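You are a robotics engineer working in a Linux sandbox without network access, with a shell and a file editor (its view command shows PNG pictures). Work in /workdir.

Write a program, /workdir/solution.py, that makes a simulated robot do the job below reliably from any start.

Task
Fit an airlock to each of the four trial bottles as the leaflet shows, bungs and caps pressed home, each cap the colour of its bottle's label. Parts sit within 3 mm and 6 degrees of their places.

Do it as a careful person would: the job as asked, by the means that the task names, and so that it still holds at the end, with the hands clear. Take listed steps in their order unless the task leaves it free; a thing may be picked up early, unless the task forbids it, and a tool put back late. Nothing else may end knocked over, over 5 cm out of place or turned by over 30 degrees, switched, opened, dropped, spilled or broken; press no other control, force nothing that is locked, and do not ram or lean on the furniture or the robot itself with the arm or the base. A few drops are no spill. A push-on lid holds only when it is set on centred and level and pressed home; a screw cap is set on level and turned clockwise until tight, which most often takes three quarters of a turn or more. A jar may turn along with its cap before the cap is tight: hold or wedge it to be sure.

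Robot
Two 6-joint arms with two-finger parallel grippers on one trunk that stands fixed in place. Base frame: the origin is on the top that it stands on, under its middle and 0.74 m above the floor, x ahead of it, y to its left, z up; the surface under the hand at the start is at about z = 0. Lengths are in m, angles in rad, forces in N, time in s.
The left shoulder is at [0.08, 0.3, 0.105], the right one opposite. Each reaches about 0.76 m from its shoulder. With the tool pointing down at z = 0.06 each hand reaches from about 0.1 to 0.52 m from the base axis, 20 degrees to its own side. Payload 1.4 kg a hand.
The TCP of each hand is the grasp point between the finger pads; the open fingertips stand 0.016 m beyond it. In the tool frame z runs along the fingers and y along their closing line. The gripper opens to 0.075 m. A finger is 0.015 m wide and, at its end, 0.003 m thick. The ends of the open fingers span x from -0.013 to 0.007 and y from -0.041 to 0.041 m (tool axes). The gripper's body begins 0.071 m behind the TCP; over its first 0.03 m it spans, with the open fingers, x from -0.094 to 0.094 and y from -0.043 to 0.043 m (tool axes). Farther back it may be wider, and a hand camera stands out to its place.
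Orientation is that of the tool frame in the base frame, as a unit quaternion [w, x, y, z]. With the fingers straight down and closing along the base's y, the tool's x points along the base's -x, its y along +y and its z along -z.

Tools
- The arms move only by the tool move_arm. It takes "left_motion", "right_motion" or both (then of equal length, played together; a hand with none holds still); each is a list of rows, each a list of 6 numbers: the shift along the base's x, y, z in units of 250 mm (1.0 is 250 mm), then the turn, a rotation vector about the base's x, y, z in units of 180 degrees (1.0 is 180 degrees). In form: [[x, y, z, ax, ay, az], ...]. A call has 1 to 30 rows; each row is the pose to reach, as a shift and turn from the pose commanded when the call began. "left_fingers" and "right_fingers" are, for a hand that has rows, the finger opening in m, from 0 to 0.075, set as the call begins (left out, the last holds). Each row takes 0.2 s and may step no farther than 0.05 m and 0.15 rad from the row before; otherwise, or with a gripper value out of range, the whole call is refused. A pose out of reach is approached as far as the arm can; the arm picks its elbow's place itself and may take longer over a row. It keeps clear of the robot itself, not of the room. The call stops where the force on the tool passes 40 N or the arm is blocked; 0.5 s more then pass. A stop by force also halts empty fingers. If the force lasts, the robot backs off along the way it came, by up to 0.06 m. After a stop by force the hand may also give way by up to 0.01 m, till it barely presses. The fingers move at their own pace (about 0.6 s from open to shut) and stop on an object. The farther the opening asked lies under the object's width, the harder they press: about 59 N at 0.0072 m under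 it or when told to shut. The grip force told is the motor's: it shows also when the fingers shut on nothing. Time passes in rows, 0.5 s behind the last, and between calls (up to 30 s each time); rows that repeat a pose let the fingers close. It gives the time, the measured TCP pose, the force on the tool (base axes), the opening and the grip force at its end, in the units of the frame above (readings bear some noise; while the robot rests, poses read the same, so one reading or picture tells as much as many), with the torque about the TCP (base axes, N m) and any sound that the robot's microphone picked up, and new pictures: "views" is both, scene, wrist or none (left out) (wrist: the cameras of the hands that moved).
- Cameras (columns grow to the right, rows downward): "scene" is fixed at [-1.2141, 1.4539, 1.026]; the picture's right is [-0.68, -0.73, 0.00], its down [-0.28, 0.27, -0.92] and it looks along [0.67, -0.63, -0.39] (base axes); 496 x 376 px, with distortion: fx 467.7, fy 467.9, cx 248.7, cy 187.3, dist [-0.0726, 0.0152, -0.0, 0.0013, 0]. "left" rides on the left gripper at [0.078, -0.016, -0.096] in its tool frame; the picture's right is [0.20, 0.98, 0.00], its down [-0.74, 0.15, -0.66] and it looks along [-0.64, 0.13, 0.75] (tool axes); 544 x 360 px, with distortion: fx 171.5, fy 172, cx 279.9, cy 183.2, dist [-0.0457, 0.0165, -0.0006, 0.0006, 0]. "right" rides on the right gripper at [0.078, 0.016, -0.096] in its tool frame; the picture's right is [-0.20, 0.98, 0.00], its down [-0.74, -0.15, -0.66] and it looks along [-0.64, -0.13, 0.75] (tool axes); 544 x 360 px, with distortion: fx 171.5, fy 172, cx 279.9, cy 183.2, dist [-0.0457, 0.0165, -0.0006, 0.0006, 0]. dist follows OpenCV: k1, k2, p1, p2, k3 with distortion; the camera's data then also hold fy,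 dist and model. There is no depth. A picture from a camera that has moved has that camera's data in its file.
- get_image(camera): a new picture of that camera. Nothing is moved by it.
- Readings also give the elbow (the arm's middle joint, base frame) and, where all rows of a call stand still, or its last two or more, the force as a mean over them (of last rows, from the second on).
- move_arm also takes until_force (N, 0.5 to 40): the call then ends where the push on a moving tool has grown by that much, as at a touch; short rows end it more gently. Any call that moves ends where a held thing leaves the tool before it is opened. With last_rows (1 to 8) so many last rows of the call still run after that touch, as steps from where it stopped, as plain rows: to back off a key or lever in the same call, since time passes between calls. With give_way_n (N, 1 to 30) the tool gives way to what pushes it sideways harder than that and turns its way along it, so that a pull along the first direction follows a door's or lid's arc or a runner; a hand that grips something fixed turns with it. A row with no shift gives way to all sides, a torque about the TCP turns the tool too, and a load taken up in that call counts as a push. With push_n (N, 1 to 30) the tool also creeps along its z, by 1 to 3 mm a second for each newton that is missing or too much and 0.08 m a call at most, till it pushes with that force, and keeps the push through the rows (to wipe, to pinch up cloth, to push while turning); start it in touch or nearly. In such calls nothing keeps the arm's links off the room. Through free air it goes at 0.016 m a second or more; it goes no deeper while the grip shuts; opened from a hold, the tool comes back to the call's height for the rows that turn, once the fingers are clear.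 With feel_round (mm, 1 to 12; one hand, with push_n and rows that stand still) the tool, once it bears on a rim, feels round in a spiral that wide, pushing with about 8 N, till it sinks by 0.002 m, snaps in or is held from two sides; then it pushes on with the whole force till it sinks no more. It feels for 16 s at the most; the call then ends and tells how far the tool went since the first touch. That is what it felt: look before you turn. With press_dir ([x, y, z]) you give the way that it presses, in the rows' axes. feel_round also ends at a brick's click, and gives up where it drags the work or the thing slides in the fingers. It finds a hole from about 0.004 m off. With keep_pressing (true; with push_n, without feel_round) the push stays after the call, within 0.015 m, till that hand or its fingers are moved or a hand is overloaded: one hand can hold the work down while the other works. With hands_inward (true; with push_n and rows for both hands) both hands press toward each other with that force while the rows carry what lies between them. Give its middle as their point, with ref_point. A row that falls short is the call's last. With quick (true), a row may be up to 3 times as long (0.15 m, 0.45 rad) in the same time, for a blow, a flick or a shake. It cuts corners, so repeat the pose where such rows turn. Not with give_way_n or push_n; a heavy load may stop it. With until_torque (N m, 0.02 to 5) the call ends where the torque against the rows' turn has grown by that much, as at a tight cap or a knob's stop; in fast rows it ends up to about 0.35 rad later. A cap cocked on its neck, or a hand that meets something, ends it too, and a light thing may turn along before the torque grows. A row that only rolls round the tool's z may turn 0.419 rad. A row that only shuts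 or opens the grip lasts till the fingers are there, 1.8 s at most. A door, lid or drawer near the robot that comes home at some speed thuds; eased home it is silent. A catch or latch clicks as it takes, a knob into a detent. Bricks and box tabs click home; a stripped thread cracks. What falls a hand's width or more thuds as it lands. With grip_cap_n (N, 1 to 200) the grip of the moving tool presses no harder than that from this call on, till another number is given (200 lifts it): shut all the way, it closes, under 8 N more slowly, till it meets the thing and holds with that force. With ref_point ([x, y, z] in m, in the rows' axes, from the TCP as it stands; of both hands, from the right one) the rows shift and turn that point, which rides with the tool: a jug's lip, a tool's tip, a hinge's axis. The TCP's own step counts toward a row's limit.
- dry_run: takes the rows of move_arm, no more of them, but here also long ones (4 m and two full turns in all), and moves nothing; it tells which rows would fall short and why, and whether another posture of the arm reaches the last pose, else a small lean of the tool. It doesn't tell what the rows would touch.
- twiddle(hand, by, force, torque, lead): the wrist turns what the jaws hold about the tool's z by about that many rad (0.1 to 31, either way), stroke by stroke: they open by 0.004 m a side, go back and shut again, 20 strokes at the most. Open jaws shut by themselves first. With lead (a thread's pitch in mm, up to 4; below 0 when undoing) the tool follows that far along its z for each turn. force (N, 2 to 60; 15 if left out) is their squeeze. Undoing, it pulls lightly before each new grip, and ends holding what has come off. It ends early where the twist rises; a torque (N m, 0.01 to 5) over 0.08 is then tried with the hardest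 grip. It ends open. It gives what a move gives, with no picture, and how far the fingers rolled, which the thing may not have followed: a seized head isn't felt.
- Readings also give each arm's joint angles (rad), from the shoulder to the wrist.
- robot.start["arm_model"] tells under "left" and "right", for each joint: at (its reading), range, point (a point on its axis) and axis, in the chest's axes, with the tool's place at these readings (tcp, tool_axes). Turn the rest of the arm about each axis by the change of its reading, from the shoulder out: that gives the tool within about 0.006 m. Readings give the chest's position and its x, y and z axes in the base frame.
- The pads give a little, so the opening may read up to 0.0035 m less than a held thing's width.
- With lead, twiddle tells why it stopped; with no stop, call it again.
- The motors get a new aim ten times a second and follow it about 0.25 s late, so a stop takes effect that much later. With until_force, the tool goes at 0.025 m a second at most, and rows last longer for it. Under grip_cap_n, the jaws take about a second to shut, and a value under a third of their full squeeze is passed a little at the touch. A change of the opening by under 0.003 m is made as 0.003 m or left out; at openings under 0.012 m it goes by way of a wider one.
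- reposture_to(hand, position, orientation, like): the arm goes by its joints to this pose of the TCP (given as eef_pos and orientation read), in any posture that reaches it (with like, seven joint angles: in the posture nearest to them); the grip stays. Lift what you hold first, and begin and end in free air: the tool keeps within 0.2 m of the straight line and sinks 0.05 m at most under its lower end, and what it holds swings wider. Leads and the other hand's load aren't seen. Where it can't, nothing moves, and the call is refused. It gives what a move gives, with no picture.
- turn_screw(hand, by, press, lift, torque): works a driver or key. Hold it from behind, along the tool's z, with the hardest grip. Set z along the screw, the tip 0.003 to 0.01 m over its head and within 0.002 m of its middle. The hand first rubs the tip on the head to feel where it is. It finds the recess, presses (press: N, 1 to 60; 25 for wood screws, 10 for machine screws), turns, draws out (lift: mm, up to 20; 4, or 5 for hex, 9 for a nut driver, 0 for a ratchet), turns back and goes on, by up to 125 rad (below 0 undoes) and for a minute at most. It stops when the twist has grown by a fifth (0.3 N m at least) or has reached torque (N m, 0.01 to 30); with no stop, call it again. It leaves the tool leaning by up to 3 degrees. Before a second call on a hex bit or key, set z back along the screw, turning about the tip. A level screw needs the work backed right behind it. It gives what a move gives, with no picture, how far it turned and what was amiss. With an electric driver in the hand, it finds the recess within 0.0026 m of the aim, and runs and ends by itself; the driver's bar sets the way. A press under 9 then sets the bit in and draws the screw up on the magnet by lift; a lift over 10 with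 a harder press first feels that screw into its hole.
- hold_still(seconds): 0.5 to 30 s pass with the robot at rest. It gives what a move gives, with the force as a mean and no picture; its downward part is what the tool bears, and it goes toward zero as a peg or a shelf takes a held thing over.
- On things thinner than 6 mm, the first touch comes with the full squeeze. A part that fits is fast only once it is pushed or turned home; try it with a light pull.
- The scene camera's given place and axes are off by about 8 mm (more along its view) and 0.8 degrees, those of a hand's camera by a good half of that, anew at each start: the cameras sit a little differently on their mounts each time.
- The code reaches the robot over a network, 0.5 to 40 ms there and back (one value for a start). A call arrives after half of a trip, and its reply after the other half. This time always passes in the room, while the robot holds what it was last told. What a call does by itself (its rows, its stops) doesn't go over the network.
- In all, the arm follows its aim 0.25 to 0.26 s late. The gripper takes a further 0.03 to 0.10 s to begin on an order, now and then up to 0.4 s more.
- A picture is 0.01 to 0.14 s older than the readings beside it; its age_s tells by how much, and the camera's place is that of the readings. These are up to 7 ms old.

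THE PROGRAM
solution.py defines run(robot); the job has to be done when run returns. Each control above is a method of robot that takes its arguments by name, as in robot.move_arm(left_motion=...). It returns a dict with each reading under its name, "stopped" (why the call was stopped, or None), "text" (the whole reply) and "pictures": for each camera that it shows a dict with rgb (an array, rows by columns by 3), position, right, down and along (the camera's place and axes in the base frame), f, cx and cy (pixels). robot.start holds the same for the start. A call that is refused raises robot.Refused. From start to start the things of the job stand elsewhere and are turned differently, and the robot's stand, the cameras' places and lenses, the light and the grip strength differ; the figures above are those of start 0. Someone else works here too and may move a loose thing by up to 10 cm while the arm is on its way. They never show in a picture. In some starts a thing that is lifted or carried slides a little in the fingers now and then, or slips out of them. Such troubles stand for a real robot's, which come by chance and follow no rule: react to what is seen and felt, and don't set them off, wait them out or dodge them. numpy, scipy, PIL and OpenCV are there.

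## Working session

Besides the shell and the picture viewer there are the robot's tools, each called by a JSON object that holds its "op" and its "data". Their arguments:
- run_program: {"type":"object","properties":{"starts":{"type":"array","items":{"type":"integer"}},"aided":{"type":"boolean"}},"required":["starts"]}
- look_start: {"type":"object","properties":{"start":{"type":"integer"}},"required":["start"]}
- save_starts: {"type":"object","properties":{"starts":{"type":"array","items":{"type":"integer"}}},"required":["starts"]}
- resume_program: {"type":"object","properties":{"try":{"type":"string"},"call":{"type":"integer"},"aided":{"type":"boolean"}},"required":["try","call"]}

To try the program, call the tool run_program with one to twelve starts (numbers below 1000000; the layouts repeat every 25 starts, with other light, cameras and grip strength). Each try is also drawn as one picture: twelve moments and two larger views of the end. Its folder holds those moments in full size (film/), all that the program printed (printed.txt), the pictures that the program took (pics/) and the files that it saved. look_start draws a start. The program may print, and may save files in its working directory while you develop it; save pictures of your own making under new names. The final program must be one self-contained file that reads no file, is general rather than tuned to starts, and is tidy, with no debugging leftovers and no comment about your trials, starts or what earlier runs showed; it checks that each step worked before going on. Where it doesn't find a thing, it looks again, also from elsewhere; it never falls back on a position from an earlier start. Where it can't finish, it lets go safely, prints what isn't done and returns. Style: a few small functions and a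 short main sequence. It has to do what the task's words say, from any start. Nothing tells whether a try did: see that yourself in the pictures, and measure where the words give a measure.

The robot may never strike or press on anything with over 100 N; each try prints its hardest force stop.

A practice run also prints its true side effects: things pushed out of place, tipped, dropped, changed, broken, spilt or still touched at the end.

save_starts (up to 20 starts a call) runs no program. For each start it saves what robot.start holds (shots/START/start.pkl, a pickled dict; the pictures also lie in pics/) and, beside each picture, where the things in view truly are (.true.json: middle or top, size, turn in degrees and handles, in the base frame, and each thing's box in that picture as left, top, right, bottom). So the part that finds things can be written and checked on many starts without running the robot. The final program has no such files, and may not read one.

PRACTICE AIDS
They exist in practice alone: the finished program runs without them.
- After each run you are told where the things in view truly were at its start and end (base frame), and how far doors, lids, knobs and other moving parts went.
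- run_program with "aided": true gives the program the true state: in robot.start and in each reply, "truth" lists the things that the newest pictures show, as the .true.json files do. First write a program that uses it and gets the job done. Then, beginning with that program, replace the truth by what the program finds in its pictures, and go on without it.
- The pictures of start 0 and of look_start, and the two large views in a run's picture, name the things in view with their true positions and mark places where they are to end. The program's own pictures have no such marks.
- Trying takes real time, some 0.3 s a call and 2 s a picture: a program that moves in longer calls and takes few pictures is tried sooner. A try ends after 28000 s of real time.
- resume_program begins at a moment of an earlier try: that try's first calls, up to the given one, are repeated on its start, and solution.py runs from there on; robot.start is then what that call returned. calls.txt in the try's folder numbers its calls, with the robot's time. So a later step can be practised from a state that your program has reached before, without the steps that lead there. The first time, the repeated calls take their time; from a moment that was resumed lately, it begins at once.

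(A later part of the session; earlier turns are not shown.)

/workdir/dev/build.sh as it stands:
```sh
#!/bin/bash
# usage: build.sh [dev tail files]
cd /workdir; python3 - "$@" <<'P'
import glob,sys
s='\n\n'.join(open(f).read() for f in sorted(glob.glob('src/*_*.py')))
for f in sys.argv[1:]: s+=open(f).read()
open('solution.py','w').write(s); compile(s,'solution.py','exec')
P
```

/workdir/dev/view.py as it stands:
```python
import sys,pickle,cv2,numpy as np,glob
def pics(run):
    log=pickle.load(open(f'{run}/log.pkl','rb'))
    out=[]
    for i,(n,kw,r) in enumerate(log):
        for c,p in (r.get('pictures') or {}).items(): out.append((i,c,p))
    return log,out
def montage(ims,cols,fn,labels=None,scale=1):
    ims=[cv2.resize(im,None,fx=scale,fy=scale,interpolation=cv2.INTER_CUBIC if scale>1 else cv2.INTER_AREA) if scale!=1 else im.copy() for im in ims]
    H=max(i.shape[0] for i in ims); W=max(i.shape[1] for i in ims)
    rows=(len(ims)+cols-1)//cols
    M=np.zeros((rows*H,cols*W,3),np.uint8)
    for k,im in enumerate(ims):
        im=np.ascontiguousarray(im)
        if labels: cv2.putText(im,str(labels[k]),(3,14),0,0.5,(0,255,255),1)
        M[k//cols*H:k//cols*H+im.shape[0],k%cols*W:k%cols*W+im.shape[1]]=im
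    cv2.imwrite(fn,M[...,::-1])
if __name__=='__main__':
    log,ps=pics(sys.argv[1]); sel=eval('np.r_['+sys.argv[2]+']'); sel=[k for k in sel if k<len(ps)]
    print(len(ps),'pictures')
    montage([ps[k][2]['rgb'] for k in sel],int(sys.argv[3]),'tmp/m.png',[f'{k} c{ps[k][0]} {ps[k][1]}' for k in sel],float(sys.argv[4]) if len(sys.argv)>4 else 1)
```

{"op": "run_program", "data": {"starts": [517,519,520], "aided": true}}

```text
start 517: the program ran to its end; ended at 702 s after 347 calls; force stops 0; side effects: none; picture: runs/054_start517/film.png
truly, at the start (base frame, m): airlock body middle [0.273, 0.321, 0.026], turned 47.0 degrees; inner cup middle [0.26, -0.152, 0.028], turned -121.0 degrees; airlock body middle [0.219, 0.41, 0.026], turned 32.0 degrees; inner cup middle [0.44, -0.355, 0.019], turned -48.0 degrees; airlock body middle [0.446, 0.436, 0.046], turned 117.0 degrees; inner cup middle [0.247, -0.234, 0.028], turned 108.0 degrees; airlock body middle [0.579, 0.319, 0.017], turned -63.0 degrees; inner cup middle [0.233, -0.314, 0.028], turned -15.0 degrees; bored bung middle [0.336, 0.378, 0.025], turned 171.0 degrees; red airlock cap middle [0.205, -0.065, 0.017], turned 67.0 degrees; bored bung middle [0.173, 0.241, 0.015], turned -77.0 degrees; yellow airlock cap middle [0.376, -0.179, 0.017], turned 95.0 degrees; bored bung middle [0.513, 0.365, 0.025], turned -98.0 degrees; green airlock cap middle [0.51, -0.296, 0.017], turned 15.0 degrees; bored bung middle [0.167, 0.326, 0.015], turned 128.0 degrees; blue airlock cap middle [0.331, -0.3, 0.017], turned -173.0 degrees
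truly, at the end (base frame, m): airlock body middle [0.295, 0.09, 0.181], turned 102.0 degrees; inner cup middle [0.26, -0.152, 0.028], turned -121.0 degrees; airlock body middle [0.295, 0.01, 0.181], turned -29.0 degrees; inner cup middle [0.44, -0.355, 0.019], turned -48.0 degrees; airlock body middle [0.295, -0.07, 0.181], turned 140.0 degrees; inner cup middle [0.247, -0.234, 0.028], turned 108.0 degrees; airlock body middle [0.295, 0.17, 0.181], turned -94.0 degrees; inner cup middle [0.233, -0.314, 0.028], turned -15.0 degrees; bored bung middle [0.295, -0.07, 0.146], turned 75.0 degrees; red airlock cap middle [0.205, -0.065, 0.017], turned 67.0 degrees; bored bung middle [0.295, 0.09, 0.146], turned 153.0 degrees; yellow airlock cap middle [0.376, -0.179, 0.017], turned 95.0 degrees; bored bung middle [0.295, 0.01, 0.146], turned 161.0 degrees; green airlock cap middle [0.51, -0.296, 0.017], turned 15.0 degrees; bored bung middle [0.295, 0.17, 0.146], turned -137.0 degrees; blue airlock cap middle [0.331, -0.3, 0.017], turned -173.0 degrees
calls 347 time 702 cpu 78 fitted 8

start 519: the program ran to its end; ended at 781 s after 392 calls; force stops 0; side effects: none; picture: runs/054_start519/film.png
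truly, at the start (base frame, m): airlock body middle [0.211, 0.105, 0.026], turned 144.0 degrees; inner cup middle [0.217, -0.247, 0.028], turned 53.0 degrees; airlock body middle [0.24, 0.31, 0.026], turned 175.0 degrees; inner cup middle [0.347, -0.273, 0.028], turned 122.0 degrees; airlock body middle [0.242, 0.166, 0.026], turned -136.0 degrees; airlock body middle [0.487, 0.329, 0.026], turned -22.0 degrees; inner cup middle [0.423, -0.413, 0.028], turned 132.0 degrees; bored bung middle [0.319, 0.203, 0.025], turned -30.0 degrees; red airlock cap middle [0.323, -0.399, 0.017], turned -28.0 degrees; bored bung middle [0.294, 0.297, 0.025], turned 52.0 degrees; yellow airlock cap middle [0.291, -0.299, 0.017], turned 82.0 degrees; bored bung middle [0.509, 0.234, 0.025], turned 1.0 degrees; green airlock cap middle [0.228, -0.327, 0.017], turned -152.0 degrees; bored bung middle [0.166, 0.242, 0.015], turned 98.0 degrees; blue airlock cap middle [0.458, -0.28, 0.017], turned -165.0 degrees; yeast trial stand middle [0.295, -0.05, 0.078], turned -90.0 degrees
truly, at the end (base frame, m): airlock body middle [0.295, -0.01, 0.181], turned 34.0 degrees; inner cup middle [0.217, -0.247, 0.028], turned 53.0 degrees; airlock body middle [0.295, -0.17, 0.181], turned 45.0 degrees; inner cup middle [0.347, -0.273, 0.028], turned 122.0 degrees; airlock body middle [0.295, 0.07, 0.181], turned -32.0 degrees; inner cup middle [0.229, -0.41, 0.028], turned 128.0 degrees; airlock body middle [0.295, -0.09, 0.181], turned 74.0 degrees; inner cup middle [0.423, -0.413, 0.028], turned 132.0 degrees; bored bung middle [0.295, -0.09, 0.146], turned -17.0 degrees; red airlock cap middle [0.323, -0.399, 0.017], turned -28.0 degrees; bored bung middle [0.295, -0.17, 0.146], turned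 24.0 degrees; yellow airlock cap middle [0.291, -0.299, 0.017], turned 83.0 degrees; bored bung middle [0.295, -0.01, 0.146], turned 1.0 degrees; green airlock cap middle [0.228, -0.327, 0.017], turned -152.0 degrees; bored bung middle [0.295, 0.07, 0.146], turned -148.0 degrees; blue airlock cap middle [0.458, -0.28, 0.017], turned -165.0 degrees
calls 392 time 781 cpu 88 fitted 8

start 520: the program ran to its end; ended at 693 s after 347 calls; force stops 0; side effects: none; picture: runs/054_start520/film.png
truly, at the start (base frame, m): airlock body middle [0.339, 0.388, 0.026], turned -8.0 degrees; inner cup middle [0.239, -0.237, 0.028], turned -39.0 degrees; airlock body middle [0.553, 0.373, 0.017], turned -58.0 degrees; inner cup middle [0.207, -0.096, 0.028], turned -153.0 degrees; airlock body middle [0.562, 0.335, 0.017], turned -54.0 degrees; inner cup middle [0.397, -0.194, 0.028], turned -6.0 degrees; airlock body middle [0.514, 0.456, 0.026], turned -60.0 degrees; inner cup middle [0.551, -0.264, 0.01], turned 93.0 degrees; bored bung middle [0.28, 0.335, 0.025], turned -168.0 degrees; red airlock cap middle [0.407, -0.292, 0.013], turned 137.0 degrees; bored bung middle [0.218, 0.434, 0.025], turned 42.0 degrees; yellow airlock cap middle [0.257, -0.29, 0.014], turned -1.0 degrees; bored bung middle [0.322, 0.464, 0.025], turned -168.0 degrees; green airlock cap middle [0.513, -0.172, 0.017], turned -150.0 degrees; bored bung middle [0.172, 0.361, 0.015], turned -96.0 degrees; blue airlock cap middle [0.188, -0.022, 0.014], turned -11.0 degrees
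truly, at the end (base frame, m): airlock body middle [0.296, 0.06, 0.181], turned 61.0 degrees; inner cup middle [0.239, -0.237, 0.028], turned -39.0 degrees; airlock body middle [0.295, 0.14, 0.181], turned -75.0 degrees; inner cup middle [0.207, -0.096, 0.028], turned -153.0 degrees; airlock body middle [0.295, 0.22, 0.181], turned -157.0 degrees; inner cup middle [0.397, -0.194, 0.028], turned -6.0 degrees; airlock body middle [0.295, -0.02, 0.181], turned 85.0 degrees; inner cup middle [0.551, -0.264, 0.01], turned 93.0 degrees; bored bung middle [0.295, 0.14, 0.146], turned -173.0 degrees; red airlock cap middle [0.407, -0.292, 0.013], turned 137.0 degrees; bored bung middle [0.295, 0.06, 0.146], turned -40.0 degrees; yellow airlock cap middle [0.257, -0.29, 0.013], turned -1.0 degrees; bored bung middle [0.295, -0.02, 0.146], turned -148.0 degrees; green airlock cap middle [0.513, -0.172, 0.017], turned -150.0 degrees; bored bung middle [0.295, 0.22, 0.146], turned 30.0 degrees; blue airlock cap middle [0.188, -0.022, 0.014], turned -11.0 degrees
calls 347 time 693 cpu 78 fitted 8
```

```bash
cd /workdir && export PYTHONPATH=dev:$PYTHONPATH && for s in 517 519 520; do echo == $s; grep -E -B2 -A9 "grab w (1?[0-9])\." runs/054_start$s/trace.txt | grep -v view | cut -c1-150; grep TROUBLE runs/054_start$s/trace.txt | cut -c1-120; done
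```

```text
== 517
== 519
c339 t669 plan left body [-113.6  216.7   25.8] tilt 90 pitch -45 merit 0.35 DETOUR [-85. 285.  26.]
c344 t686   close True 0.74 err [-1.2  0.6 -0.1] tilt 90.3/90 true [-115.  214.   26.]
c351 t698   grab w 13.9 g 33
c357 t709 plan left body [-85. 285.  26.] tilt 90 pitch -50 merit 0.90 goal
c361 t715   EXAMINE body 0.73 [-0.2  1.   0. ] err [-0.2  0.7 -0. ] tilt 90.0/90 true [-92. 288.  26.]
c361 t715 plan left body [-92.2 288.7  26. ] tilt 90 pitch -50 merit 0.90 goal
c365 t722   close True 0.72 err [-0.7  0.8 -0.1] tilt 89.9/90 true [-92. 288.  26.]
c369 t730   grab w 33.1 g 26
c376 t746   hand 2 1.30/1.30 [ 0.1 -0.2  0.1 -0. ] err [0.7 0.3 0.6] tilt 0.3/1 true [-60. 120. 218.]
c295 t590 TROUBLE the left arm was held up: stopped in row 20 (left hand): the held thing left the tool; the commanded p
c307 t612 TROUBLE the left arm was held up: stopped in row 6 (left hand): the held thing left the tool; the commanded po
== 520
c248 t474 plan left body [200.2 275.7  16.8] tilt 90 pitch 110 merit 0.24 DETOUR [-70. 285.  26.]
c253 t497   close True 0.53 err [ 2.1  0.7 -0.2] tilt 90.0/90 true [198. 273.  17.]
c256 t503   grab w 14.6 g 26
c263 t515 plan left body [-70. 285.  26.] tilt 90 pitch 80 merit 0.81 goal
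c267 t522   EXAMINE body 0.67 [ 0.9 -0.4 -0. ] err [ 0.2 -0.  -0.1] tilt 90.0/90 true [-72. 284.  26.]
c267 t522 plan left body [-71.8 284.   25.9] tilt 90 pitch 80 merit 0.81 goal
c271 t529   close True 0.62 err [-0.6 -0.3 -0.1] tilt 89.8/90 true [-72. 284.  26.]
c274 t535   grab w 33.1 g 29
c280 t545   hand 2 0.88/0.88 [ 1.2  0.4 -1.5  0.3] err [-1.3  0.  -0.7] tilt 0.8/1 true [-60.  41. 218.]
c92 t181 TROUBLE the bung is not where it was seen
```

```bash
cd /workdir && awk '{n=substr($1,2)+0} n>=278 && n<=338' runs/054_start519/trace.txt | grep -v " view " | cut -c1-150; grep -c "left the tool" runs/03[678]*/trace.txt runs/044*/trace.txt | grep -v ":0"
```

```text
c282 t559 plan left body [-160.  435.   17.] tilt 90 pitch 60 merit 0.87 goal
c286 t568   EXAMINE body 0.68 [-0.2  1.  -0. ] err [-1.4  2.2 -0. ] tilt 90.0/90 true [-160.  435.   17.]
c286 t568 plan left body [-161.4  437.2   17. ] tilt 90 pitch 60 merit 0.87 goal
c290 t576   close True 0.62 err [-1.1  1.9 -0.1] tilt 90.1/90 true [-160.  435.   17.]
c293 t582   grab w 32.6 g 27
c295 t590 TROUBLE the left arm was held up: stopped in row 20 (left hand): the held thing left the tool; the commanded pose is now the measured one
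c300 t595   missing 2 []
c300 t595 plan left body [ 64.7 425.5  16.8] tilt 90 pitch 90 merit 0.74 goal
c303 t603   close True 0.64 err [ 1.4  1.9 -0.1] tilt 89.9/90 true [ 62. 424.  17.]
c306 t609   grab w 32.6 g 26
c307 t612 TROUBLE the left arm was held up: stopped in row 6 (left hand): the held thing left the tool; the commanded pose is now the measured one
c312 t616   missing 2 []
c312 t616 plan left body [ 62.8 443.4  16.8] tilt 90 pitch 90 merit 0.76 goal
c315 t623   close True 0.64 err [ 1.2  1.4 -0.2] tilt 90.0/90 true [ 61. 442.  17.]
c320 t632   grab w 33.1 g 26
c328 t650   hand 2 0.88/0.89 [ 1.7  0.2 -1.8 -0.4] err [-0.8 -0.1  0.2] tilt 0.8/0 true [-62.  42. 218.]
c332 t657   slide True [-0.3 -0.4 11.4]/1 [ 0.7 -0.6  5.1]/1
c334 t662   press True  10:177/10 0:180/2
runs/037_start320/trace.txt:2
runs/037_start322/trace.txt:1
runs/038_start316/trace.txt:1
runs/044_start403/trace.txt:1
```

```bash
cd /workdir && cp -r src src_v11 && dev/build.sh && cp solution.py final_v11.py && md5sum solution.py && awk 'length>120' solution.py | wc -l && diff final_v10.py final_v11.py
```

```text
cb4077659a2c782701ff46405ee28e76  solution.py
0
558c558
<             grips=[(2, 17), (18, 17), (35, 17)], low_grips=[(-40, 4)],
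---
>             grips=[(2, 17), (18, 17), (35, 17)], low_grips=[(-40, 6)],    # on the stem or on its collar
```

{"op": "run_program", "data": {"starts": [614,615,616,617,618,619,620,621,622,623,624,625]}}

```text
start 614: the program ran to its end; ended at 1398 s after 704 calls; force stops 0; side effects: none; picture: runs/055_start614/film.png
truly, at the start (base frame, m): airlock body middle [0.245, 0.441, 0.046], turned 173.0 degrees; inner cup middle [0.176, -0.163, 0.01], turned -87.0 degrees; airlock body middle [0.391, 0.382, 0.026], turned 98.0 degrees; inner cup middle [0.328, -0.288, 0.028], turned -39.0 degrees; airlock body middle [0.205, 0.273, 0.026], turned 25.0 degrees; inner cup middle [0.398, -0.349, 0.01], turned -1.0 degrees; airlock body middle [0.331, 0.396, 0.026], turned 148.0 degrees; inner cup middle [0.408, -0.282, 0.028], turned -127.0 degrees; red airlock cap middle [0.464, -0.234, 0.017], turned 69.0 degrees; bored bung middle [0.207, 0.347, 0.025], turned 45.0 degrees; yellow airlock cap middle [0.389, -0.211, 0.017], turned 149.0 degrees; bored bung middle [0.327, 0.308, 0.025], turned 127.0 degrees; green airlock cap middle [0.314, -0.227, 0.017], turned -121.0 degrees; bored bung middle [0.474, 0.419, 0.025], turned -177.0 degrees; blue airlock cap middle [0.472, -0.32, 0.017], turned 25.0 degrees; black work board middle [0.355, 0.05, 0.018], turned -90.0 degrees
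truly, at the end (base frame, m): inner cup middle [0.296, 0.09, 0.197], turned 156.0 degrees; airlock body middle [0.295, 0.17, 0.181], turned -3.0 degrees; airlock body middle [0.295, 0.09, 0.181], turned 111.0 degrees; inner cup middle [0.295, 0.17, 0.197], turned 134.0 degrees; airlock body middle [0.295, 0.01, 0.181], turned 54.0 degrees; bored bung middle [0.295, 0.17, 0.146], turned -103.0 degrees; red airlock cap middle [0.295, 0.17, 0.224], turned 59.0 degrees; yellow airlock cap middle [0.295, 0.09, 0.224], turned 132.0 degrees; bored bung middle [0.295, 0.01, 0.146], turned 53.0 degrees; green airlock cap middle [0.295, 0.01, 0.224], turned -62.0 degrees; bored bung middle [0.295, 0.09, 0.146], turned 130.0 degrees; yeast trial stand middle [0.295, 0.05, 0.078], turned -90.0 degrees

start 615: the program ran to its end; ended at 1268 s after 659 calls; force stops 0; side effects: none; picture: runs/055_start615/film.png
truly, at the start (base frame, m): airlock body middle [0.307, 0.223, 0.026], turned -59.0 degrees; inner cup middle [0.172, -0.119, 0.01], turned 91.0 degrees; airlock body middle [0.474, 0.39, 0.046], turned 84.0 degrees; inner cup middle [0.307, -0.315, 0.028], turned 118.0 degrees; airlock body middle [0.465, 0.225, 0.056], turned -90.0 degrees; inner cup middle [0.234, -0.307, 0.028], turned -174.0 degrees; airlock body middle [0.576, 0.332, 0.017], turned -39.0 degrees; inner cup middle [0.243, -0.24, 0.028], turned -99.0 degrees; bored bung middle [0.22, 0.402, 0.015], turned 144.0 degrees; red airlock cap middle [0.369, -0.268, 0.017], turned 130.0 degrees; bored bung middle [0.201, 0.148, 0.025], turned 109.0 degrees; yellow airlock cap middle [0.244, -0.364, 0.017], turned -8.0 degrees; bored bung middle [0.313, 0.345, 0.025],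 turned 178.0 degrees; green airlock cap middle [0.207, -0.172, 0.017], turned -70.0 degrees; bored bung middle [0.415, 0.334, 0.025], turned -159.0 degrees; blue airlock cap middle [0.391, -0.362, 0.017], turned 42.0 degrees
truly, at the end (base frame, m): airlock body middle [0.295, 0.04, 0.181], turned 3.0 degrees; inner cup middle [0.296, 0.119, 0.197], turned -38.0 degrees; airlock body middle [0.295, -0.12, 0.181], turned 112.0 degrees; inner cup middle [0.294, -0.04, 0.197], turned 151.0 degrees; airlock body middle [0.295, -0.04, 0.181], turned -70.0 degrees; inner cup middle [0.295, -0.12, 0.197], turned 125.0 degrees; airlock body middle [0.295, 0.12, 0.181], turned -136.0 degrees; inner cup middle [0.295, 0.04, 0.197], turned -133.0 degrees; bored bung middle [0.295, 0.12, 0.146], turned -65.0 degrees; red airlock cap middle [0.295, 0.12, 0.224], turned 112.0 degrees; bored bung middle [0.295, -0.12, 0.146], turned 95.0 degrees; yellow airlock cap middle [0.295, 0.04, 0.224], turned 14.0 degrees; bored bung middle [0.295, -0.04, 0.146], turned 89.0 degrees; green airlock cap middle [0.295, -0.04, 0.224], turned -2.0 degrees; bored bung middle [0.295, 0.04, 0.146], turned 127.0 degrees; blue airlock cap middle [0.295, -0.12, 0.224], turned 72.0 degrees

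start 616: the program ran to its end; ended at 1289 s after 635 calls; force stops 0; side effects: none; picture: runs/055_start616/film.png
truly, at the start (base frame, m): airlock body middle [0.429, 0.392, 0.026], turned 121.0 degrees; inner cup middle [0.258, -0.213, 0.028], turned 54.0 degrees; airlock body middle [0.301, 0.278, 0.026], turned 22.0 degrees; inner cup middle [0.408, -0.171, 0.028], turned 31.0 degrees; airlock body middle [0.498, 0.325, 0.026], turned 3.0 degrees; inner cup middle [0.264, -0.313, 0.028], turned -107.0 degrees; airlock body middle [0.354, 0.443, 0.046], turned 121.0 degrees; inner cup middle [0.251, -0.167, 0.028], turned 117.0 degrees; bored bung middle [0.206, -0.07, 0.025], turned -57.0 degrees; red airlock cap middle [0.478, -0.211, 0.017], turned 49.0 degrees; bored bung middle [0.24, 0.288, 0.025], turned -49.0 degrees; yellow airlock cap middle [0.472, -0.339, 0.014], turned 111.0 degrees; bored bung middle [0.199, 0.417, 0.025], turned -74.0 degrees; green airlock cap middle [0.364, -0.338, 0.014], turned -66.0 degrees; bored bung middle [0.342, 0.337, 0.025], turned 120.0 degrees; blue airlock cap middle [0.395, -0.245, 0.017], turned -90.0 degrees
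truly, at the end (base frame, m): airlock body middle [0.295, 0.01, 0.181], turned 48.0 degrees; inner cup middle [0.295, 0.089, 0.197], turned 28.0 degrees; airlock body middle [0.295, 0.09, 0.181], turned 110.0 degrees; airlock body middle [0.295, 0.17, 0.181], turned 83.0 degrees; inner cup middle [0.294, 0.01, 0.197], turned -39.0 degrees; airlock body middle [0.295, -0.07, 0.181], turned 156.0 degrees; inner cup middle [0.295, 0.169, 0.197], turned 47.0 degrees; bored bung middle [0.295, 0.17, 0.146], turned -138.0 degrees; red airlock cap middle [0.295, 0.17, 0.224], turned 22.0 degrees; bored bung middle [0.295, 0.09, 0.146], turned 19.0 degrees; yellow airlock cap middle [0.295, 0.09, 0.224], turned -90.0 degrees; bored bung middle [0.295, -0.07, 0.146], turned 109.0 degrees; green airlock cap middle [0.295, 0.01, 0.224], turned 80.0 degrees; bored bung middle [0.295, 0.01, 0.146], turned 18.0 degrees; blue airlock cap middle [0.295, -0.07, 0.224], turned -68.0 degrees; yeast trial stand middle [0.295, 0.05, 0.078], turned -90.0 degrees

start 617: the program ran to its end; ended at 1450 s after 723 calls; force stops 0; side effects: none; picture: runs/055_start617/film.png
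truly, at the start (base frame, m): airlock body middle [0.273, 0.321, 0.026], turned 47.0 degrees; inner cup middle [0.26, -0.152, 0.028], turned -121.0 degrees; airlock body middle [0.219, 0.41, 0.026], turned 32.0 degrees; inner cup middle [0.44, -0.355, 0.019], turned -48.0 degrees; airlock body middle [0.446, 0.436, 0.046], turned 117.0 degrees; inner cup middle [0.247, -0.234, 0.028], turned 108.0 degrees; airlock body middle [0.579, 0.319, 0.017], turned -63.0 degrees; inner cup middle [0.233, -0.314, 0.028], turned -15.0 degrees; bored bung middle [0.336, 0.378, 0.025], turned 171.0 degrees; red airlock cap middle [0.205, -0.065, 0.017], turned 67.0 degrees; bored bung middle [0.173, 0.241, 0.015], turned -77.0 degrees; yellow airlock cap middle [0.376, -0.179, 0.017], turned 95.0 degrees; bored bung middle [0.513, 0.365, 0.025], turned -98.0 degrees; green airlock cap middle [0.51, -0.296, 0.017], turned 15.0 degrees; bored bung middle [0.167, 0.326, 0.015], turned 128.0 degrees; blue airlock cap middle [0.331, -0.3, 0.017], turned -173.0 degrees
truly, at the end (base frame, m): airlock body middle [0.295, 0.09, 0.181], turned 94.0 degrees; inner cup middle [0.296, 0.169, 0.197], turned -117.0 degrees; airlock body middle [0.295, 0.01, 0.181], turned -23.0 degrees; inner cup middle [0.295, 0.089, 0.197], turned -30.0 degrees; airlock body middle [0.295, -0.07, 0.181], turned 136.0 degrees; inner cup middle [0.296, 0.01, 0.197], turned 168.0 degrees; airlock body middle [0.295, 0.17, 0.181], turned -74.0 degrees; inner cup middle [0.294, -0.07, 0.197], turned 135.0 degrees; bored bung middle [0.295, -0.07, 0.146], turned 67.0 degrees; red airlock cap middle [0.295, 0.17, 0.224], turned 12.0 degrees; bored bung middle [0.295, 0.09, 0.146], turned 154.0 degrees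; yellow airlock cap middle [0.295, 0.09, 0.224], turned 52.0 degrees; bored bung middle [0.295, 0.01, 0.146], turned 177.0 degrees; green airlock cap middle [0.295, 0.01, 0.224], turned 167.0 degrees; bored bung middle [0.295, 0.17, 0.146], turned -138.0 degrees; blue airlock cap middle [0.295, -0.07, 0.224], turned -171.0 degrees
the right arm was held up: stopped in row 5 (right hand): the held thing left the tool; the commanded pose is now the measured one

start 618: the program ran to its end; ended at 1214 s after 615 calls; force stops 0; side effects: none; picture: runs/055_start618/film.png
truly, at the start (base frame, m): airlock body middle [0.494, 0.301, 0.026], turned 23.0 degrees; inner cup middle [0.328, -0.452, 0.01], turned 3.0 degrees; airlock body middle [0.53, 0.183, 0.017], turned 112.0 degrees; inner cup middle [0.255, -0.408, 0.028], turned 117.0 degrees; airlock body middle [0.247, 0.228, 0.026], turned 74.0 degrees; inner cup middle [0.313, -0.366, 0.028], turned -41.0 degrees; airlock body middle [0.465, 0.245, 0.056], turned -90.0 degrees; inner cup middle [0.199, -0.212, 0.028], turned -13.0 degrees; bored bung middle [0.301, 0.297, 0.025], turned -167.0 degrees; red airlock cap middle [0.465, -0.275, 0.017], turned -90.0 degrees; bored bung middle [0.421, 0.326, 0.025], turned -12.0 degrees; yellow airlock cap middle [0.487, -0.417, 0.017], turned 35.0 degrees; bored bung middle [0.315, 0.175, 0.025], turned -90.0 degrees; green airlock cap middle [0.318, -0.285, 0.017], turned 10.0 degrees; bored bung middle [0.364, 0.213, 0.025], turned 175.0 degrees; blue airlock cap middle [0.393, -0.402, 0.017], turned -74.0 degrees
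truly, at the end (base frame, m): airlock body middle [0.295, -0.01, 0.181], turned 66.0 degrees; inner cup middle [0.295, 0.069, 0.197], turned 131.0 degrees; airlock body middle [0.295, 0.07, 0.181], turned 24.0 degrees; inner cup middle [0.295, -0.17, 0.197], turned -134.0 degrees; airlock body middle [0.295, -0.09, 0.181], turned 67.0 degrees; inner cup middle [0.296, -0.091, 0.197], turned 68.0 degrees; airlock body middle [0.295, -0.17, 0.181], turned -156.0 degrees; inner cup middle [0.295, -0.01, 0.197], turned 16.0 degrees; bored bung middle [0.295, -0.09, 0.146], turned 91.0 degrees; red airlock cap middle [0.295, 0.07, 0.224], turned -43.0 degrees; bored bung middle [0.295, -0.17, 0.146], turned -39.0 degrees; yellow airlock cap middle [0.295, -0.01, 0.224], turned 110.0 degrees; bored bung middle [0.295, 0.07, 0.146], turned -99.0 degrees; green airlock cap middle [0.295, -0.09, 0.224], turned -13.0 degrees; bored bung middle [0.295, -0.01, 0.146], turned 67.0 degrees; blue airlock cap middle [0.295, -0.17, 0.224], turned -95.0 degrees
the cap is not where it was seen

start 619: the program ran to its end; ended at 1262 s after 642 calls; force stops 0; side effects: none; picture: runs/055_start619/film.png
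truly, at the start (base frame, m): airlock body middle [0.211, 0.105, 0.026], turned 144.0 degrees; inner cup middle [0.217, -0.247, 0.028], turned 53.0 degrees; airlock body middle [0.24, 0.31, 0.026], turned 175.0 degrees; inner cup middle [0.347, -0.273, 0.028], turned 122.0 degrees; airlock body middle [0.242, 0.166, 0.026], turned -136.0 degrees; airlock body middle [0.487, 0.329, 0.026], turned -22.0 degrees; inner cup middle [0.423, -0.413, 0.028], turned 132.0 degrees; bored bung middle [0.319, 0.203, 0.025], turned -30.0 degrees; red airlock cap middle [0.323, -0.399, 0.017], turned -28.0 degrees; bored bung middle [0.294, 0.297, 0.025], turned 52.0 degrees; yellow airlock cap middle [0.291, -0.299, 0.017], turned 82.0 degrees; bored bung middle [0.509, 0.234, 0.025], turned 1.0 degrees; green airlock cap middle [0.228, -0.327, 0.017], turned -152.0 degrees; bored bung middle [0.166, 0.242, 0.015], turned 98.0 degrees; blue airlock cap middle [0.458, -0.28, 0.017], turned -165.0 degrees; yeast trial stand middle [0.295, -0.05, 0.078], turned -90.0 degrees
truly, at the end (base frame, m): airlock body middle [0.295, -0.01, 0.181], turned -22.0 degrees; inner cup middle [0.295, 0.071, 0.197], turned 14.0 degrees; airlock body middle [0.295, -0.17, 0.181], turned 47.0 degrees; inner cup middle [0.295, -0.01, 0.197], turned 62.0 degrees; airlock body middle [0.295, 0.07, 0.181], turned -33.0 degrees; inner cup middle [0.295, -0.091, 0.197], turned 110.0 degrees; airlock body middle [0.295, -0.09, 0.181], turned 85.0 degrees; inner cup middle [0.294, -0.171, 0.197], turned -89.0 degrees; bored bung middle [0.295, -0.17, 0.146], turned 12.0 degrees; red airlock cap middle [0.295, 0.07, 0.224], turned 6.0 degrees; bored bung middle [0.295, -0.09, 0.146], turned -11.0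 degrees; yellow airlock cap middle [0.295, -0.01, 0.224], turned 74.0 degrees; bored bung middle [0.295, -0.01, 0.146], turned -94.0 degrees; green airlock cap middle [0.295, -0.09, 0.224], turned -153.0 degrees; bored bung middle [0.295, 0.07, 0.146], turned -18.0 degrees; blue airlock cap middle [0.295, -0.17, 0.224], turned -54.0 degrees

start 620: the program ran to its end; ended at 1615 s after 801 calls; force stops 1, the hardest at 41 N; side effects: none; picture: runs/055_start620/film.png
truly, at the start (base frame, m): airlock body middle [0.339, 0.388, 0.026], turned -8.0 degrees; inner cup middle [0.239, -0.237, 0.028], turned -39.0 degrees; airlock body middle [0.553, 0.373, 0.017], turned -58.0 degrees; inner cup middle [0.207, -0.096, 0.028], turned -153.0 degrees; airlock body middle [0.562, 0.335, 0.017], turned -54.0 degrees; inner cup middle [0.397, -0.194, 0.028], turned -6.0 degrees; airlock body middle [0.514, 0.456, 0.026], turned -60.0 degrees; inner cup middle [0.551, -0.264, 0.01], turned 93.0 degrees; bored bung middle [0.28, 0.335, 0.025], turned -168.0 degrees; red airlock cap middle [0.407, -0.292, 0.013], turned 137.0 degrees; bored bung middle [0.218, 0.434, 0.025], turned 42.0 degrees; yellow airlock cap middle [0.257, -0.29, 0.014], turned -1.0 degrees; bored bung middle [0.322, 0.464, 0.025], turned -168.0 degrees; green airlock cap middle [0.513, -0.172, 0.017], turned -150.0 degrees; bored bung middle [0.172, 0.361, 0.015], turned -96.0 degrees; blue airlock cap middle [0.188, -0.022, 0.014], turned -11.0 degrees
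truly, at the end (base frame, m): airlock body middle [0.298, 0.059, 0.181], turned 63.0 degrees; inner cup middle [0.299, 0.137, 0.197], turned 3.0 degrees; airlock body middle [0.3, 0.138, 0.181], turned -89.0 degrees; airlock body middle [0.302, 0.218, 0.181], turned -166.0 degrees; airlock body middle [0.297, -0.021, 0.181], turned 85.0 degrees; inner cup middle [0.301, 0.219, 0.197], turned 142.0 degrees; bored bung middle [0.3, 0.138, 0.146], turned -79.0 degrees; red airlock cap middle [0.302, 0.218, 0.224], turned -68.0 degrees; bored bung middle [0.297, -0.022, 0.146], turned -43.0 degrees; yellow airlock cap middle [0.3, 0.138, 0.224], turned 143.0 degrees; bored bung middle [0.298, 0.058, 0.146], turned 90.0 degrees; green airlock cap middle [0.298, 0.059, 0.224], turned -162.0 degrees; bored bung middle [0.302, 0.218, 0.146], turned -15.0 degrees; blue airlock cap middle [0.297, -0.021, 0.224], turned -112.0 degrees; yeast trial stand middle [0.299, 0.098, 0.078], turned -91.0 degrees; black work board middle [0.355, 0.1, 0.018], turned -90.0 degrees
the bung is not where it was seen
the bung lies badly in the fingers

start 621: the program ran to its end; ended at 1278 s after 652 calls; force stops 0; side effects: none; picture: runs/055_start621/film.png
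truly, at the start (base frame, m): airlock body middle [0.312, 0.342, 0.046], turned -14.0 degrees; inner cup middle [0.168, -0.251, 0.028], turned -29.0 degrees; airlock body middle [0.504, 0.261, 0.017], turned -49.0 degrees; airlock body middle [0.204, 0.218, 0.026], turned 134.0 degrees; inner cup middle [0.352, -0.455, 0.01], turned 177.0 degrees; airlock body middle [0.41, 0.343, 0.046], turned -53.0 degrees; inner cup middle [0.395, -0.27, 0.028], turned 168.0 degrees; bored bung middle [0.116, 0.034, 0.016], turned -85.0 degrees; red airlock cap middle [0.256, -0.405, 0.017], turned 135.0 degrees; bored bung middle [0.216, 0.292, 0.025], turned 67.0 degrees; yellow airlock cap middle [0.415, -0.378, 0.017], turned 149.0 degrees; green airlock cap middle [0.448, -0.311, 0.017], turned -110.0 degrees; bored bung middle [0.285, 0.281, 0.025], turned -173.0 degrees; blue airlock cap middle [0.214, -0.307, 0.017], turned 67.0 degrees; yeast trial stand middle [0.245, -0.05, 0.078], turned -90.0 degrees; black work board middle [0.305, -0.05, 0.018], turned -90.0 degrees
truly, at the end (base frame, m): airlock body middle [0.245, -0.17, 0.181], turned 3.0 degrees; inner cup middle [0.245, -0.091, 0.197], turned 21.0 degrees; airlock body middle [0.245, 0.07, 0.181], turned 151.0 degrees; inner cup middle [0.246, 0.07, 0.197], turned -172.0 degrees; airlock body middle [0.245, -0.01, 0.181], turned 48.0 degrees; inner cup middle [0.245, -0.011, 0.197], turned -127.0 degrees; airlock body middle [0.245, -0.09, 0.181], turned -75.0 degrees; inner cup middle [0.245, -0.169, 0.197], turned -111.0 degrees; bored bung middle [0.245, 0.07, 0.146], turned 0.0 degrees; red airlock cap middle [0.245, 0.07, 0.224], turned -180.0 degrees; bored bung middle [0.245, -0.17, 0.146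], turned 84.0 degrees; yellow airlock cap middle [0.245, -0.01, 0.224], turned -136.0 degrees; bored bung middle [0.245, -0.01, 0.146], turned -83.0 degrees; green airlock cap middle [0.245, -0.09, 0.224], turned -144.0 degrees; bored bung middle [0.245, -0.09, 0.146], turned 45.0 degrees; blue airlock cap middle [0.245, -0.17, 0.224], turned 24.0 degrees
the cap is not where it was seen

start 622: the program ran to its end; ended at 1389 s after 721 calls; force stops 0; side effects: none; picture: runs/055_start622/film.png
truly, at the start (base frame, m): airlock body middle [0.395, 0.275, 0.056], turned -90.0 degrees; inner cup middle [0.229, -0.253, 0.028], turned -26.0 degrees; airlock body middle [0.132, 0.238, 0.017], turned -3.0 degrees; inner cup middle [0.176, -0.062, 0.01], turned 93.0 degrees; airlock body middle [0.522, 0.376, 0.046], turned 69.0 degrees; inner cup middle [0.422, -0.328, 0.028], turned -57.0 degrees; airlock body middle [0.301, 0.406, 0.026], turned -50.0 degrees; inner cup middle [0.322, -0.194, 0.028], turned -19.0 degrees; bored bung middle [0.232, 0.286, 0.025], turned 85.0 degrees; red airlock cap middle [0.434, -0.17, 0.017], turned -53.0 degrees; bored bung middle [0.3, 0.276, 0.025], turned -168.0 degrees; yellow airlock cap middle [0.26, -0.309, 0.017], turned -48.0 degrees; bored bung middle [0.408, 0.406, 0.025], turned 89.0 degrees; green airlock cap middle [0.419, -0.241, 0.017], turned 134.0 degrees; blue airlock cap middle [0.504, -0.329, 0.014], turned -162.0 degrees; black work board middle [0.355, 0.05, 0.018], turned -90.0 degrees
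truly, at the end (base frame, m): airlock body middle [0.295, 0.01, 0.181], turned -87.0 degrees; inner cup middle [0.295, -0.07, 0.197], turned 13.0 degrees; airlock body middle [0.295, 0.17, 0.181], turned -99.0 degrees; inner cup middle [0.294, 0.17, 0.197], turned 7.0 degrees; airlock body middle [0.295, -0.07, 0.181], turned 26.0 degrees; inner cup middle [0.294, 0.01, 0.197], turned -15.0 degrees; airlock body middle [0.295, 0.09, 0.181], turned 114.0 degrees; inner cup middle [0.296, 0.089, 0.197], turned -27.0 degrees; bored bung middle [0.295, 0.01, 0.146], turned 52.0 degrees; red airlock cap middle [0.295, 0.17, 0.224], turned 78.0 degrees; bored bung middle [0.295, 0.17, 0.146], turned -155.0 degrees; yellow airlock cap middle [0.295, 0.09, 0.224], turned 43.0 degrees; bored bung middle [0.295, 0.09, 0.146], turned 64.0 degrees; green airlock cap middle [0.295, 0.01, 0.224], turned 138.0 degrees; bored bung middle [0.295, -0.07, 0.146], turned -20.0 degrees; blue airlock cap middle [0.295, -0.07, 0.224], turned -52.0 degrees

start 623: the program ran to its end; ended at 1239 s after 632 calls; force stops 0; side effects: none; picture: runs/055_start623/film.png
truly, at the start (base frame, m): airlock body middle [0.247, 0.178, 0.026], turned -15.0 degrees; inner cup middle [0.441, -0.392, 0.028], turned 160.0 degrees; airlock body middle [0.268, 0.343, 0.046], turned -111.0 degrees; airlock body middle [0.254, 0.273, 0.026], turned -91.0 degrees; inner cup middle [0.325, -0.383, 0.028], turned -115.0 degrees; airlock body middle [0.433, 0.304, 0.026], turned 60.0 degrees; inner cup middle [0.281, -0.31, 0.028], turned 14.0 degrees; bored bung middle [0.331, 0.313, 0.025], turned 43.0 degrees; red airlock cap middle [0.459, -0.311, 0.017], turned -174.0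 degrees; bored bung middle [0.544, 0.276, 0.016], turned -79.0 degrees; yellow airlock cap middle [0.237, -0.398, 0.017], turned 91.0 degrees; bored bung middle [0.205, 0.142, 0.025], turned -178.0 degrees; green airlock cap middle [0.386, -0.41, 0.017], turned -24.0 degrees; bored bung middle [0.494, 0.325, 0.025], turned -141.0 degrees; blue airlock cap middle [0.377, -0.317, 0.017], turned -135.0 degrees; yeast trial stand middle [0.295, -0.05, 0.078], turned -90.0 degrees
truly, at the end (base frame, m): airlock body middle [0.295, 0.07, 0.181], turned 89.0 degrees; inner cup middle [0.295, -0.172, 0.197], turned -171.0 degrees; airlock body middle [0.295, -0.17, 0.181], turned -106.0 degrees; inner cup middle [0.295, 0.069, 0.197], turned -29.0 degrees; airlock body middle [0.295, -0.01, 0.181], turned -27.0 degrees; inner cup middle [0.296, -0.091, 0.197], turned -14.0 degrees; airlock body middle [0.295, -0.09, 0.181], turned 72.0 degrees; inner cup middle [0.296, -0.011, 0.197], turned -46.0 degrees; bored bung middle [0.295, -0.01, 0.146], turned -29.0 degrees; red airlock cap middle [0.295, 0.07, 0.224], turned 177.0 degrees; bored bung middle [0.295, 0.07, 0.146], turned -144.0 degrees; yellow airlock cap middle [0.295, -0.01, 0.224], turned 141.0 degrees; bored bung middle [0.295, -0.17, 0.146], turned -106.0 degrees; green airlock cap middle [0.295, -0.09, 0.224], turned 29.0 degrees; bored bung middle [0.295, -0.09, 0.146], turned 88.0 degrees; blue airlock cap middle [0.295, -0.17, 0.224], turned -81.0 degrees

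start 624: the program ran to its end; ended at 1165 s after 585 calls; force stops 0; side effects: none; picture: runs/055_start624/film.png
truly, at the start (base frame, m): airlock body middle [0.156, 0.211, 0.017], turned -28.0 degrees; inner cup middle [0.245, -0.36, 0.028], turned 34.0 degrees; airlock body middle [0.351, 0.33, 0.026], turned -48.0 degrees; inner cup middle [0.254, -0.423, 0.028], turned -7.0 degrees; airlock body middle [0.452, 0.307, 0.026], turned -146.0 degrees; inner cup middle [0.407, -0.277, 0.028], turned 23.0 degrees; airlock body middle [0.523, 0.228, 0.027], turned 116.0 degrees; inner cup middle [0.275, -0.303, 0.028], turned -25.0 degrees; bored bung middle [0.203, 0.092, 0.025], turned 136.0 degrees; red airlock cap middle [0.337, -0.271, 0.017], turned 125.0 degrees; yellow airlock cap middle [0.486, -0.418, 0.017], turned 23.0 degrees; bored bung middle [0.285, 0.284, 0.025], turned -46.0 degrees; green airlock cap middle [0.495, -0.335, 0.017], turned -117.0 degrees; bored bung middle [0.343, 0.23, 0.025], turned -89.0 degrees; blue airlock cap middle [0.381, -0.364, 0.017], turned 47.0 degrees; yeast trial stand middle [0.295, -0.05, 0.078], turned -90.0 degrees
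truly, at the end (base frame, m): airlock body middle [0.295, -0.17, 0.181], turned -52.0 degrees; inner cup middle [0.294, -0.09, 0.197], turned 174.0 degrees; airlock body middle [0.295, -0.01, 0.181], turned -4.0 degrees; inner cup middle [0.295, -0.01, 0.197], turned 93.0 degrees; airlock body middle [0.295, -0.09, 0.181], turned 55.0 degrees; inner cup middle [0.295, 0.07, 0.197], turned 34.0 degrees; airlock body middle [0.295, 0.07, 0.181], turned -35.0 degrees; inner cup middle [0.295, -0.17, 0.197], turned -77.0 degrees; bored bung middle [0.295, -0.17, 0.146], turned -136.0 degrees; red airlock cap middle [0.295, 0.07, 0.224], turned 106.0 degrees; bored bung middle [0.295, 0.07, 0.146], turned -82.0 degrees; yellow airlock cap middle [0.295, -0.01, 0.224], turned 92.0 degrees; bored bung middle [0.295, -0.01, 0.146], turned 177.0 degrees; green airlock cap middle [0.295, -0.09, 0.224], turned 14.0 degrees; bored bung middle [0.295, -0.09, 0.146], turned -143.0 degrees; blue airlock cap middle [0.295, -0.17, 0.224], turned 44.0 degrees

start 625: the program ran to its end; ended at 1135 s after 576 calls; force stops 0; side effects: none; picture: runs/055_start625/film.png
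truly, at the start (base frame, m): airlock body middle [0.222, 0.349, 0.026], turned 114.0 degrees; inner cup middle [0.2, -0.14, 0.028], turned -4.0 degrees; airlock body middle [0.388, 0.338, 0.026], turned 116.0 degrees; inner cup middle [0.216, -0.195, 0.028], turned 38.0 degrees; airlock body middle [0.491, 0.381, 0.026], turned -9.0 degrees; inner cup middle [0.372, -0.251, 0.028], turned -95.0 degrees; airlock body middle [0.525, 0.288, 0.046], turned -82.0 degrees; inner cup middle [0.273, -0.201, 0.028], turned 163.0 degrees; bored bung middle [0.17, 0.3, 0.016], turned -94.0 degrees; red airlock cap middle [0.484, -0.393, 0.013], turned -30.0 degrees; bored bung middle [0.261, 0.232, 0.025], turned 80.0 degrees; yellow airlock cap middle [0.277, -0.386, 0.015], turned 110.0 degrees; bored bung middle [0.325, 0.375, 0.025], turned 72.0 degrees; green airlock cap middle [0.278, -0.292, 0.017], turned -125.0 degrees; bored bung middle [0.349, 0.279, 0.025], turned 17.0 degrees; blue airlock cap middle [0.369, -0.335, 0.017], turned -32.0 degrees
truly, at the end (base frame, m): airlock body middle [0.295, 0.04, 0.181], turned 53.0 degrees; inner cup middle [0.295, -0.04, 0.197], turned 27.0 degrees; airlock body middle [0.295, 0.12, 0.181], turned 54.0 degrees; inner cup middle [0.295, 0.04, 0.197], turned 75.0 degrees; airlock body middle [0.295, -0.04, 0.181], turned 75.0 degrees; inner cup middle [0.296, -0.12, 0.197], turned -105.0 degrees; airlock body middle [0.295, -0.12, 0.181], turned -159.0 degrees; inner cup middle [0.296, 0.119, 0.197], turned 147.0 degrees; bored bung middle [0.295, 0.12, 0.146], turned -1.0 degrees; red airlock cap middle [0.295, 0.12, 0.224], turned 126.0 degrees; bored bung middle [0.295, -0.04, 0.146], turned 73.0 degrees; yellow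 airlock cap middle [0.295, 0.04, 0.224], turned -87.0 degrees; bored bung middle [0.295, -0.12, 0.146], turned 9.0 degrees; green airlock cap middle [0.295, -0.04, 0.224], turned -40.0 degrees; bored bung middle [0.295, 0.04, 0.146], turned 31.0 degrees; blue airlock cap middle [0.295, -0.12, 0.224], turned 29.0 degrees
```

```bash
cd /workdir && md5sum solution.py final_v11.py
for s in 614 616 620; do tail -1 runs/055_start$s/calls.txt; done; ls runs/055_start620; head -c 600 runs/055_start620/calls.txt | head -5; grep -v -E "move_arm$|get_image$" runs/055_start620/calls.txt | head
```

```text
cb4077659a2c782701ff46405ee28e76  solution.py
cb4077659a2c782701ff46405ee28e76  final_v11.py
704 1398.2 s move_arm
635 1288.9 s move_arm
801 1615.5 s move_arm
calls.txt
film
film.png
pics
printed.txt
solution.py
1 1.1 s move_arm
2 5.1 s move_arm
3 5.1 s get_image
4 10.2 s move_arm
5 10.3 s get_image
```

View /workdir/runs/055_start620/film.png

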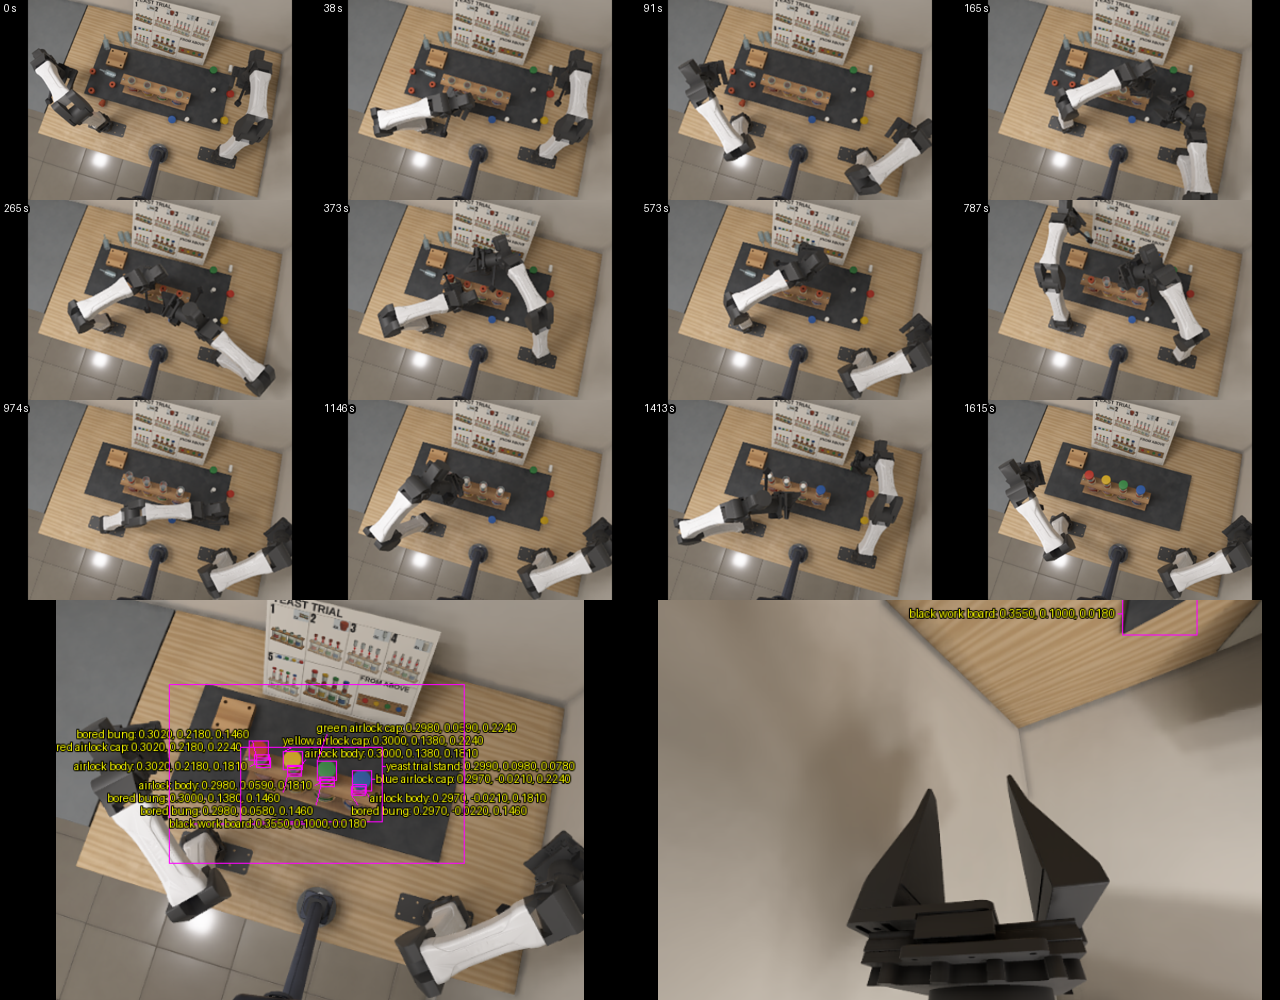

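```bash
cd /workdir && export PYTHONPATH=dev:$PYTHONPATH; cat > tmp/piclist.py <<'E'
import sys,glob,os,cv2
from view import montage
run=sys.argv[1]; a,b=float(sys.argv[2]),float(sys.argv[3])
calls=[l.split() for l in open(f'runs/{run}/calls.txt') if l[0].isdigit()]
g=[c for c in calls if c[-1]=='get_image']
fs=sorted(f for f in glob.glob(f'runs/{run}/pics/*.png') if not os.path.basename(f).startswith('000'))
sel=[(f,c) for f,c in zip(fs,g) if a<=float(c[1])<=b]
print(' '.join(f'c{c[0]}{os.path.basename(f)[4]}@{float(c[1]):.0f}' for f,c in sel))
if len(sys.argv)>4: montage([cv2.imread(f)[:290,90:470,::-1] for f,c in sel],int(sys.argv[4]),'tmp/m.png',[f'c{c[0]} {os.path.basename(f)[4]} {c[1]}s' for f,c in sel],float(sys.argv[5]))
E
python3 tmp/piclist.py 055_start620 130 580; python3 tmp/piclist.py 055_start620 330 545 5 0.75 >/dev/null
```

```text
c63l@131 c65l@133 c68l@139 c78r@162 c79l@162 c93l@186 c102r@204 c103l@204 c120l@229 c130r@256 c131l@256 c148l@287 c159l@306 c162l@313 c168l@329 c178r@354 c179l@354 c222r@437 c223l@438 c228r@446 c229l@446 c240l@471 c242l@477 c246l@484 c249l@487 c260r@512 c261l@512 c282l@549
```

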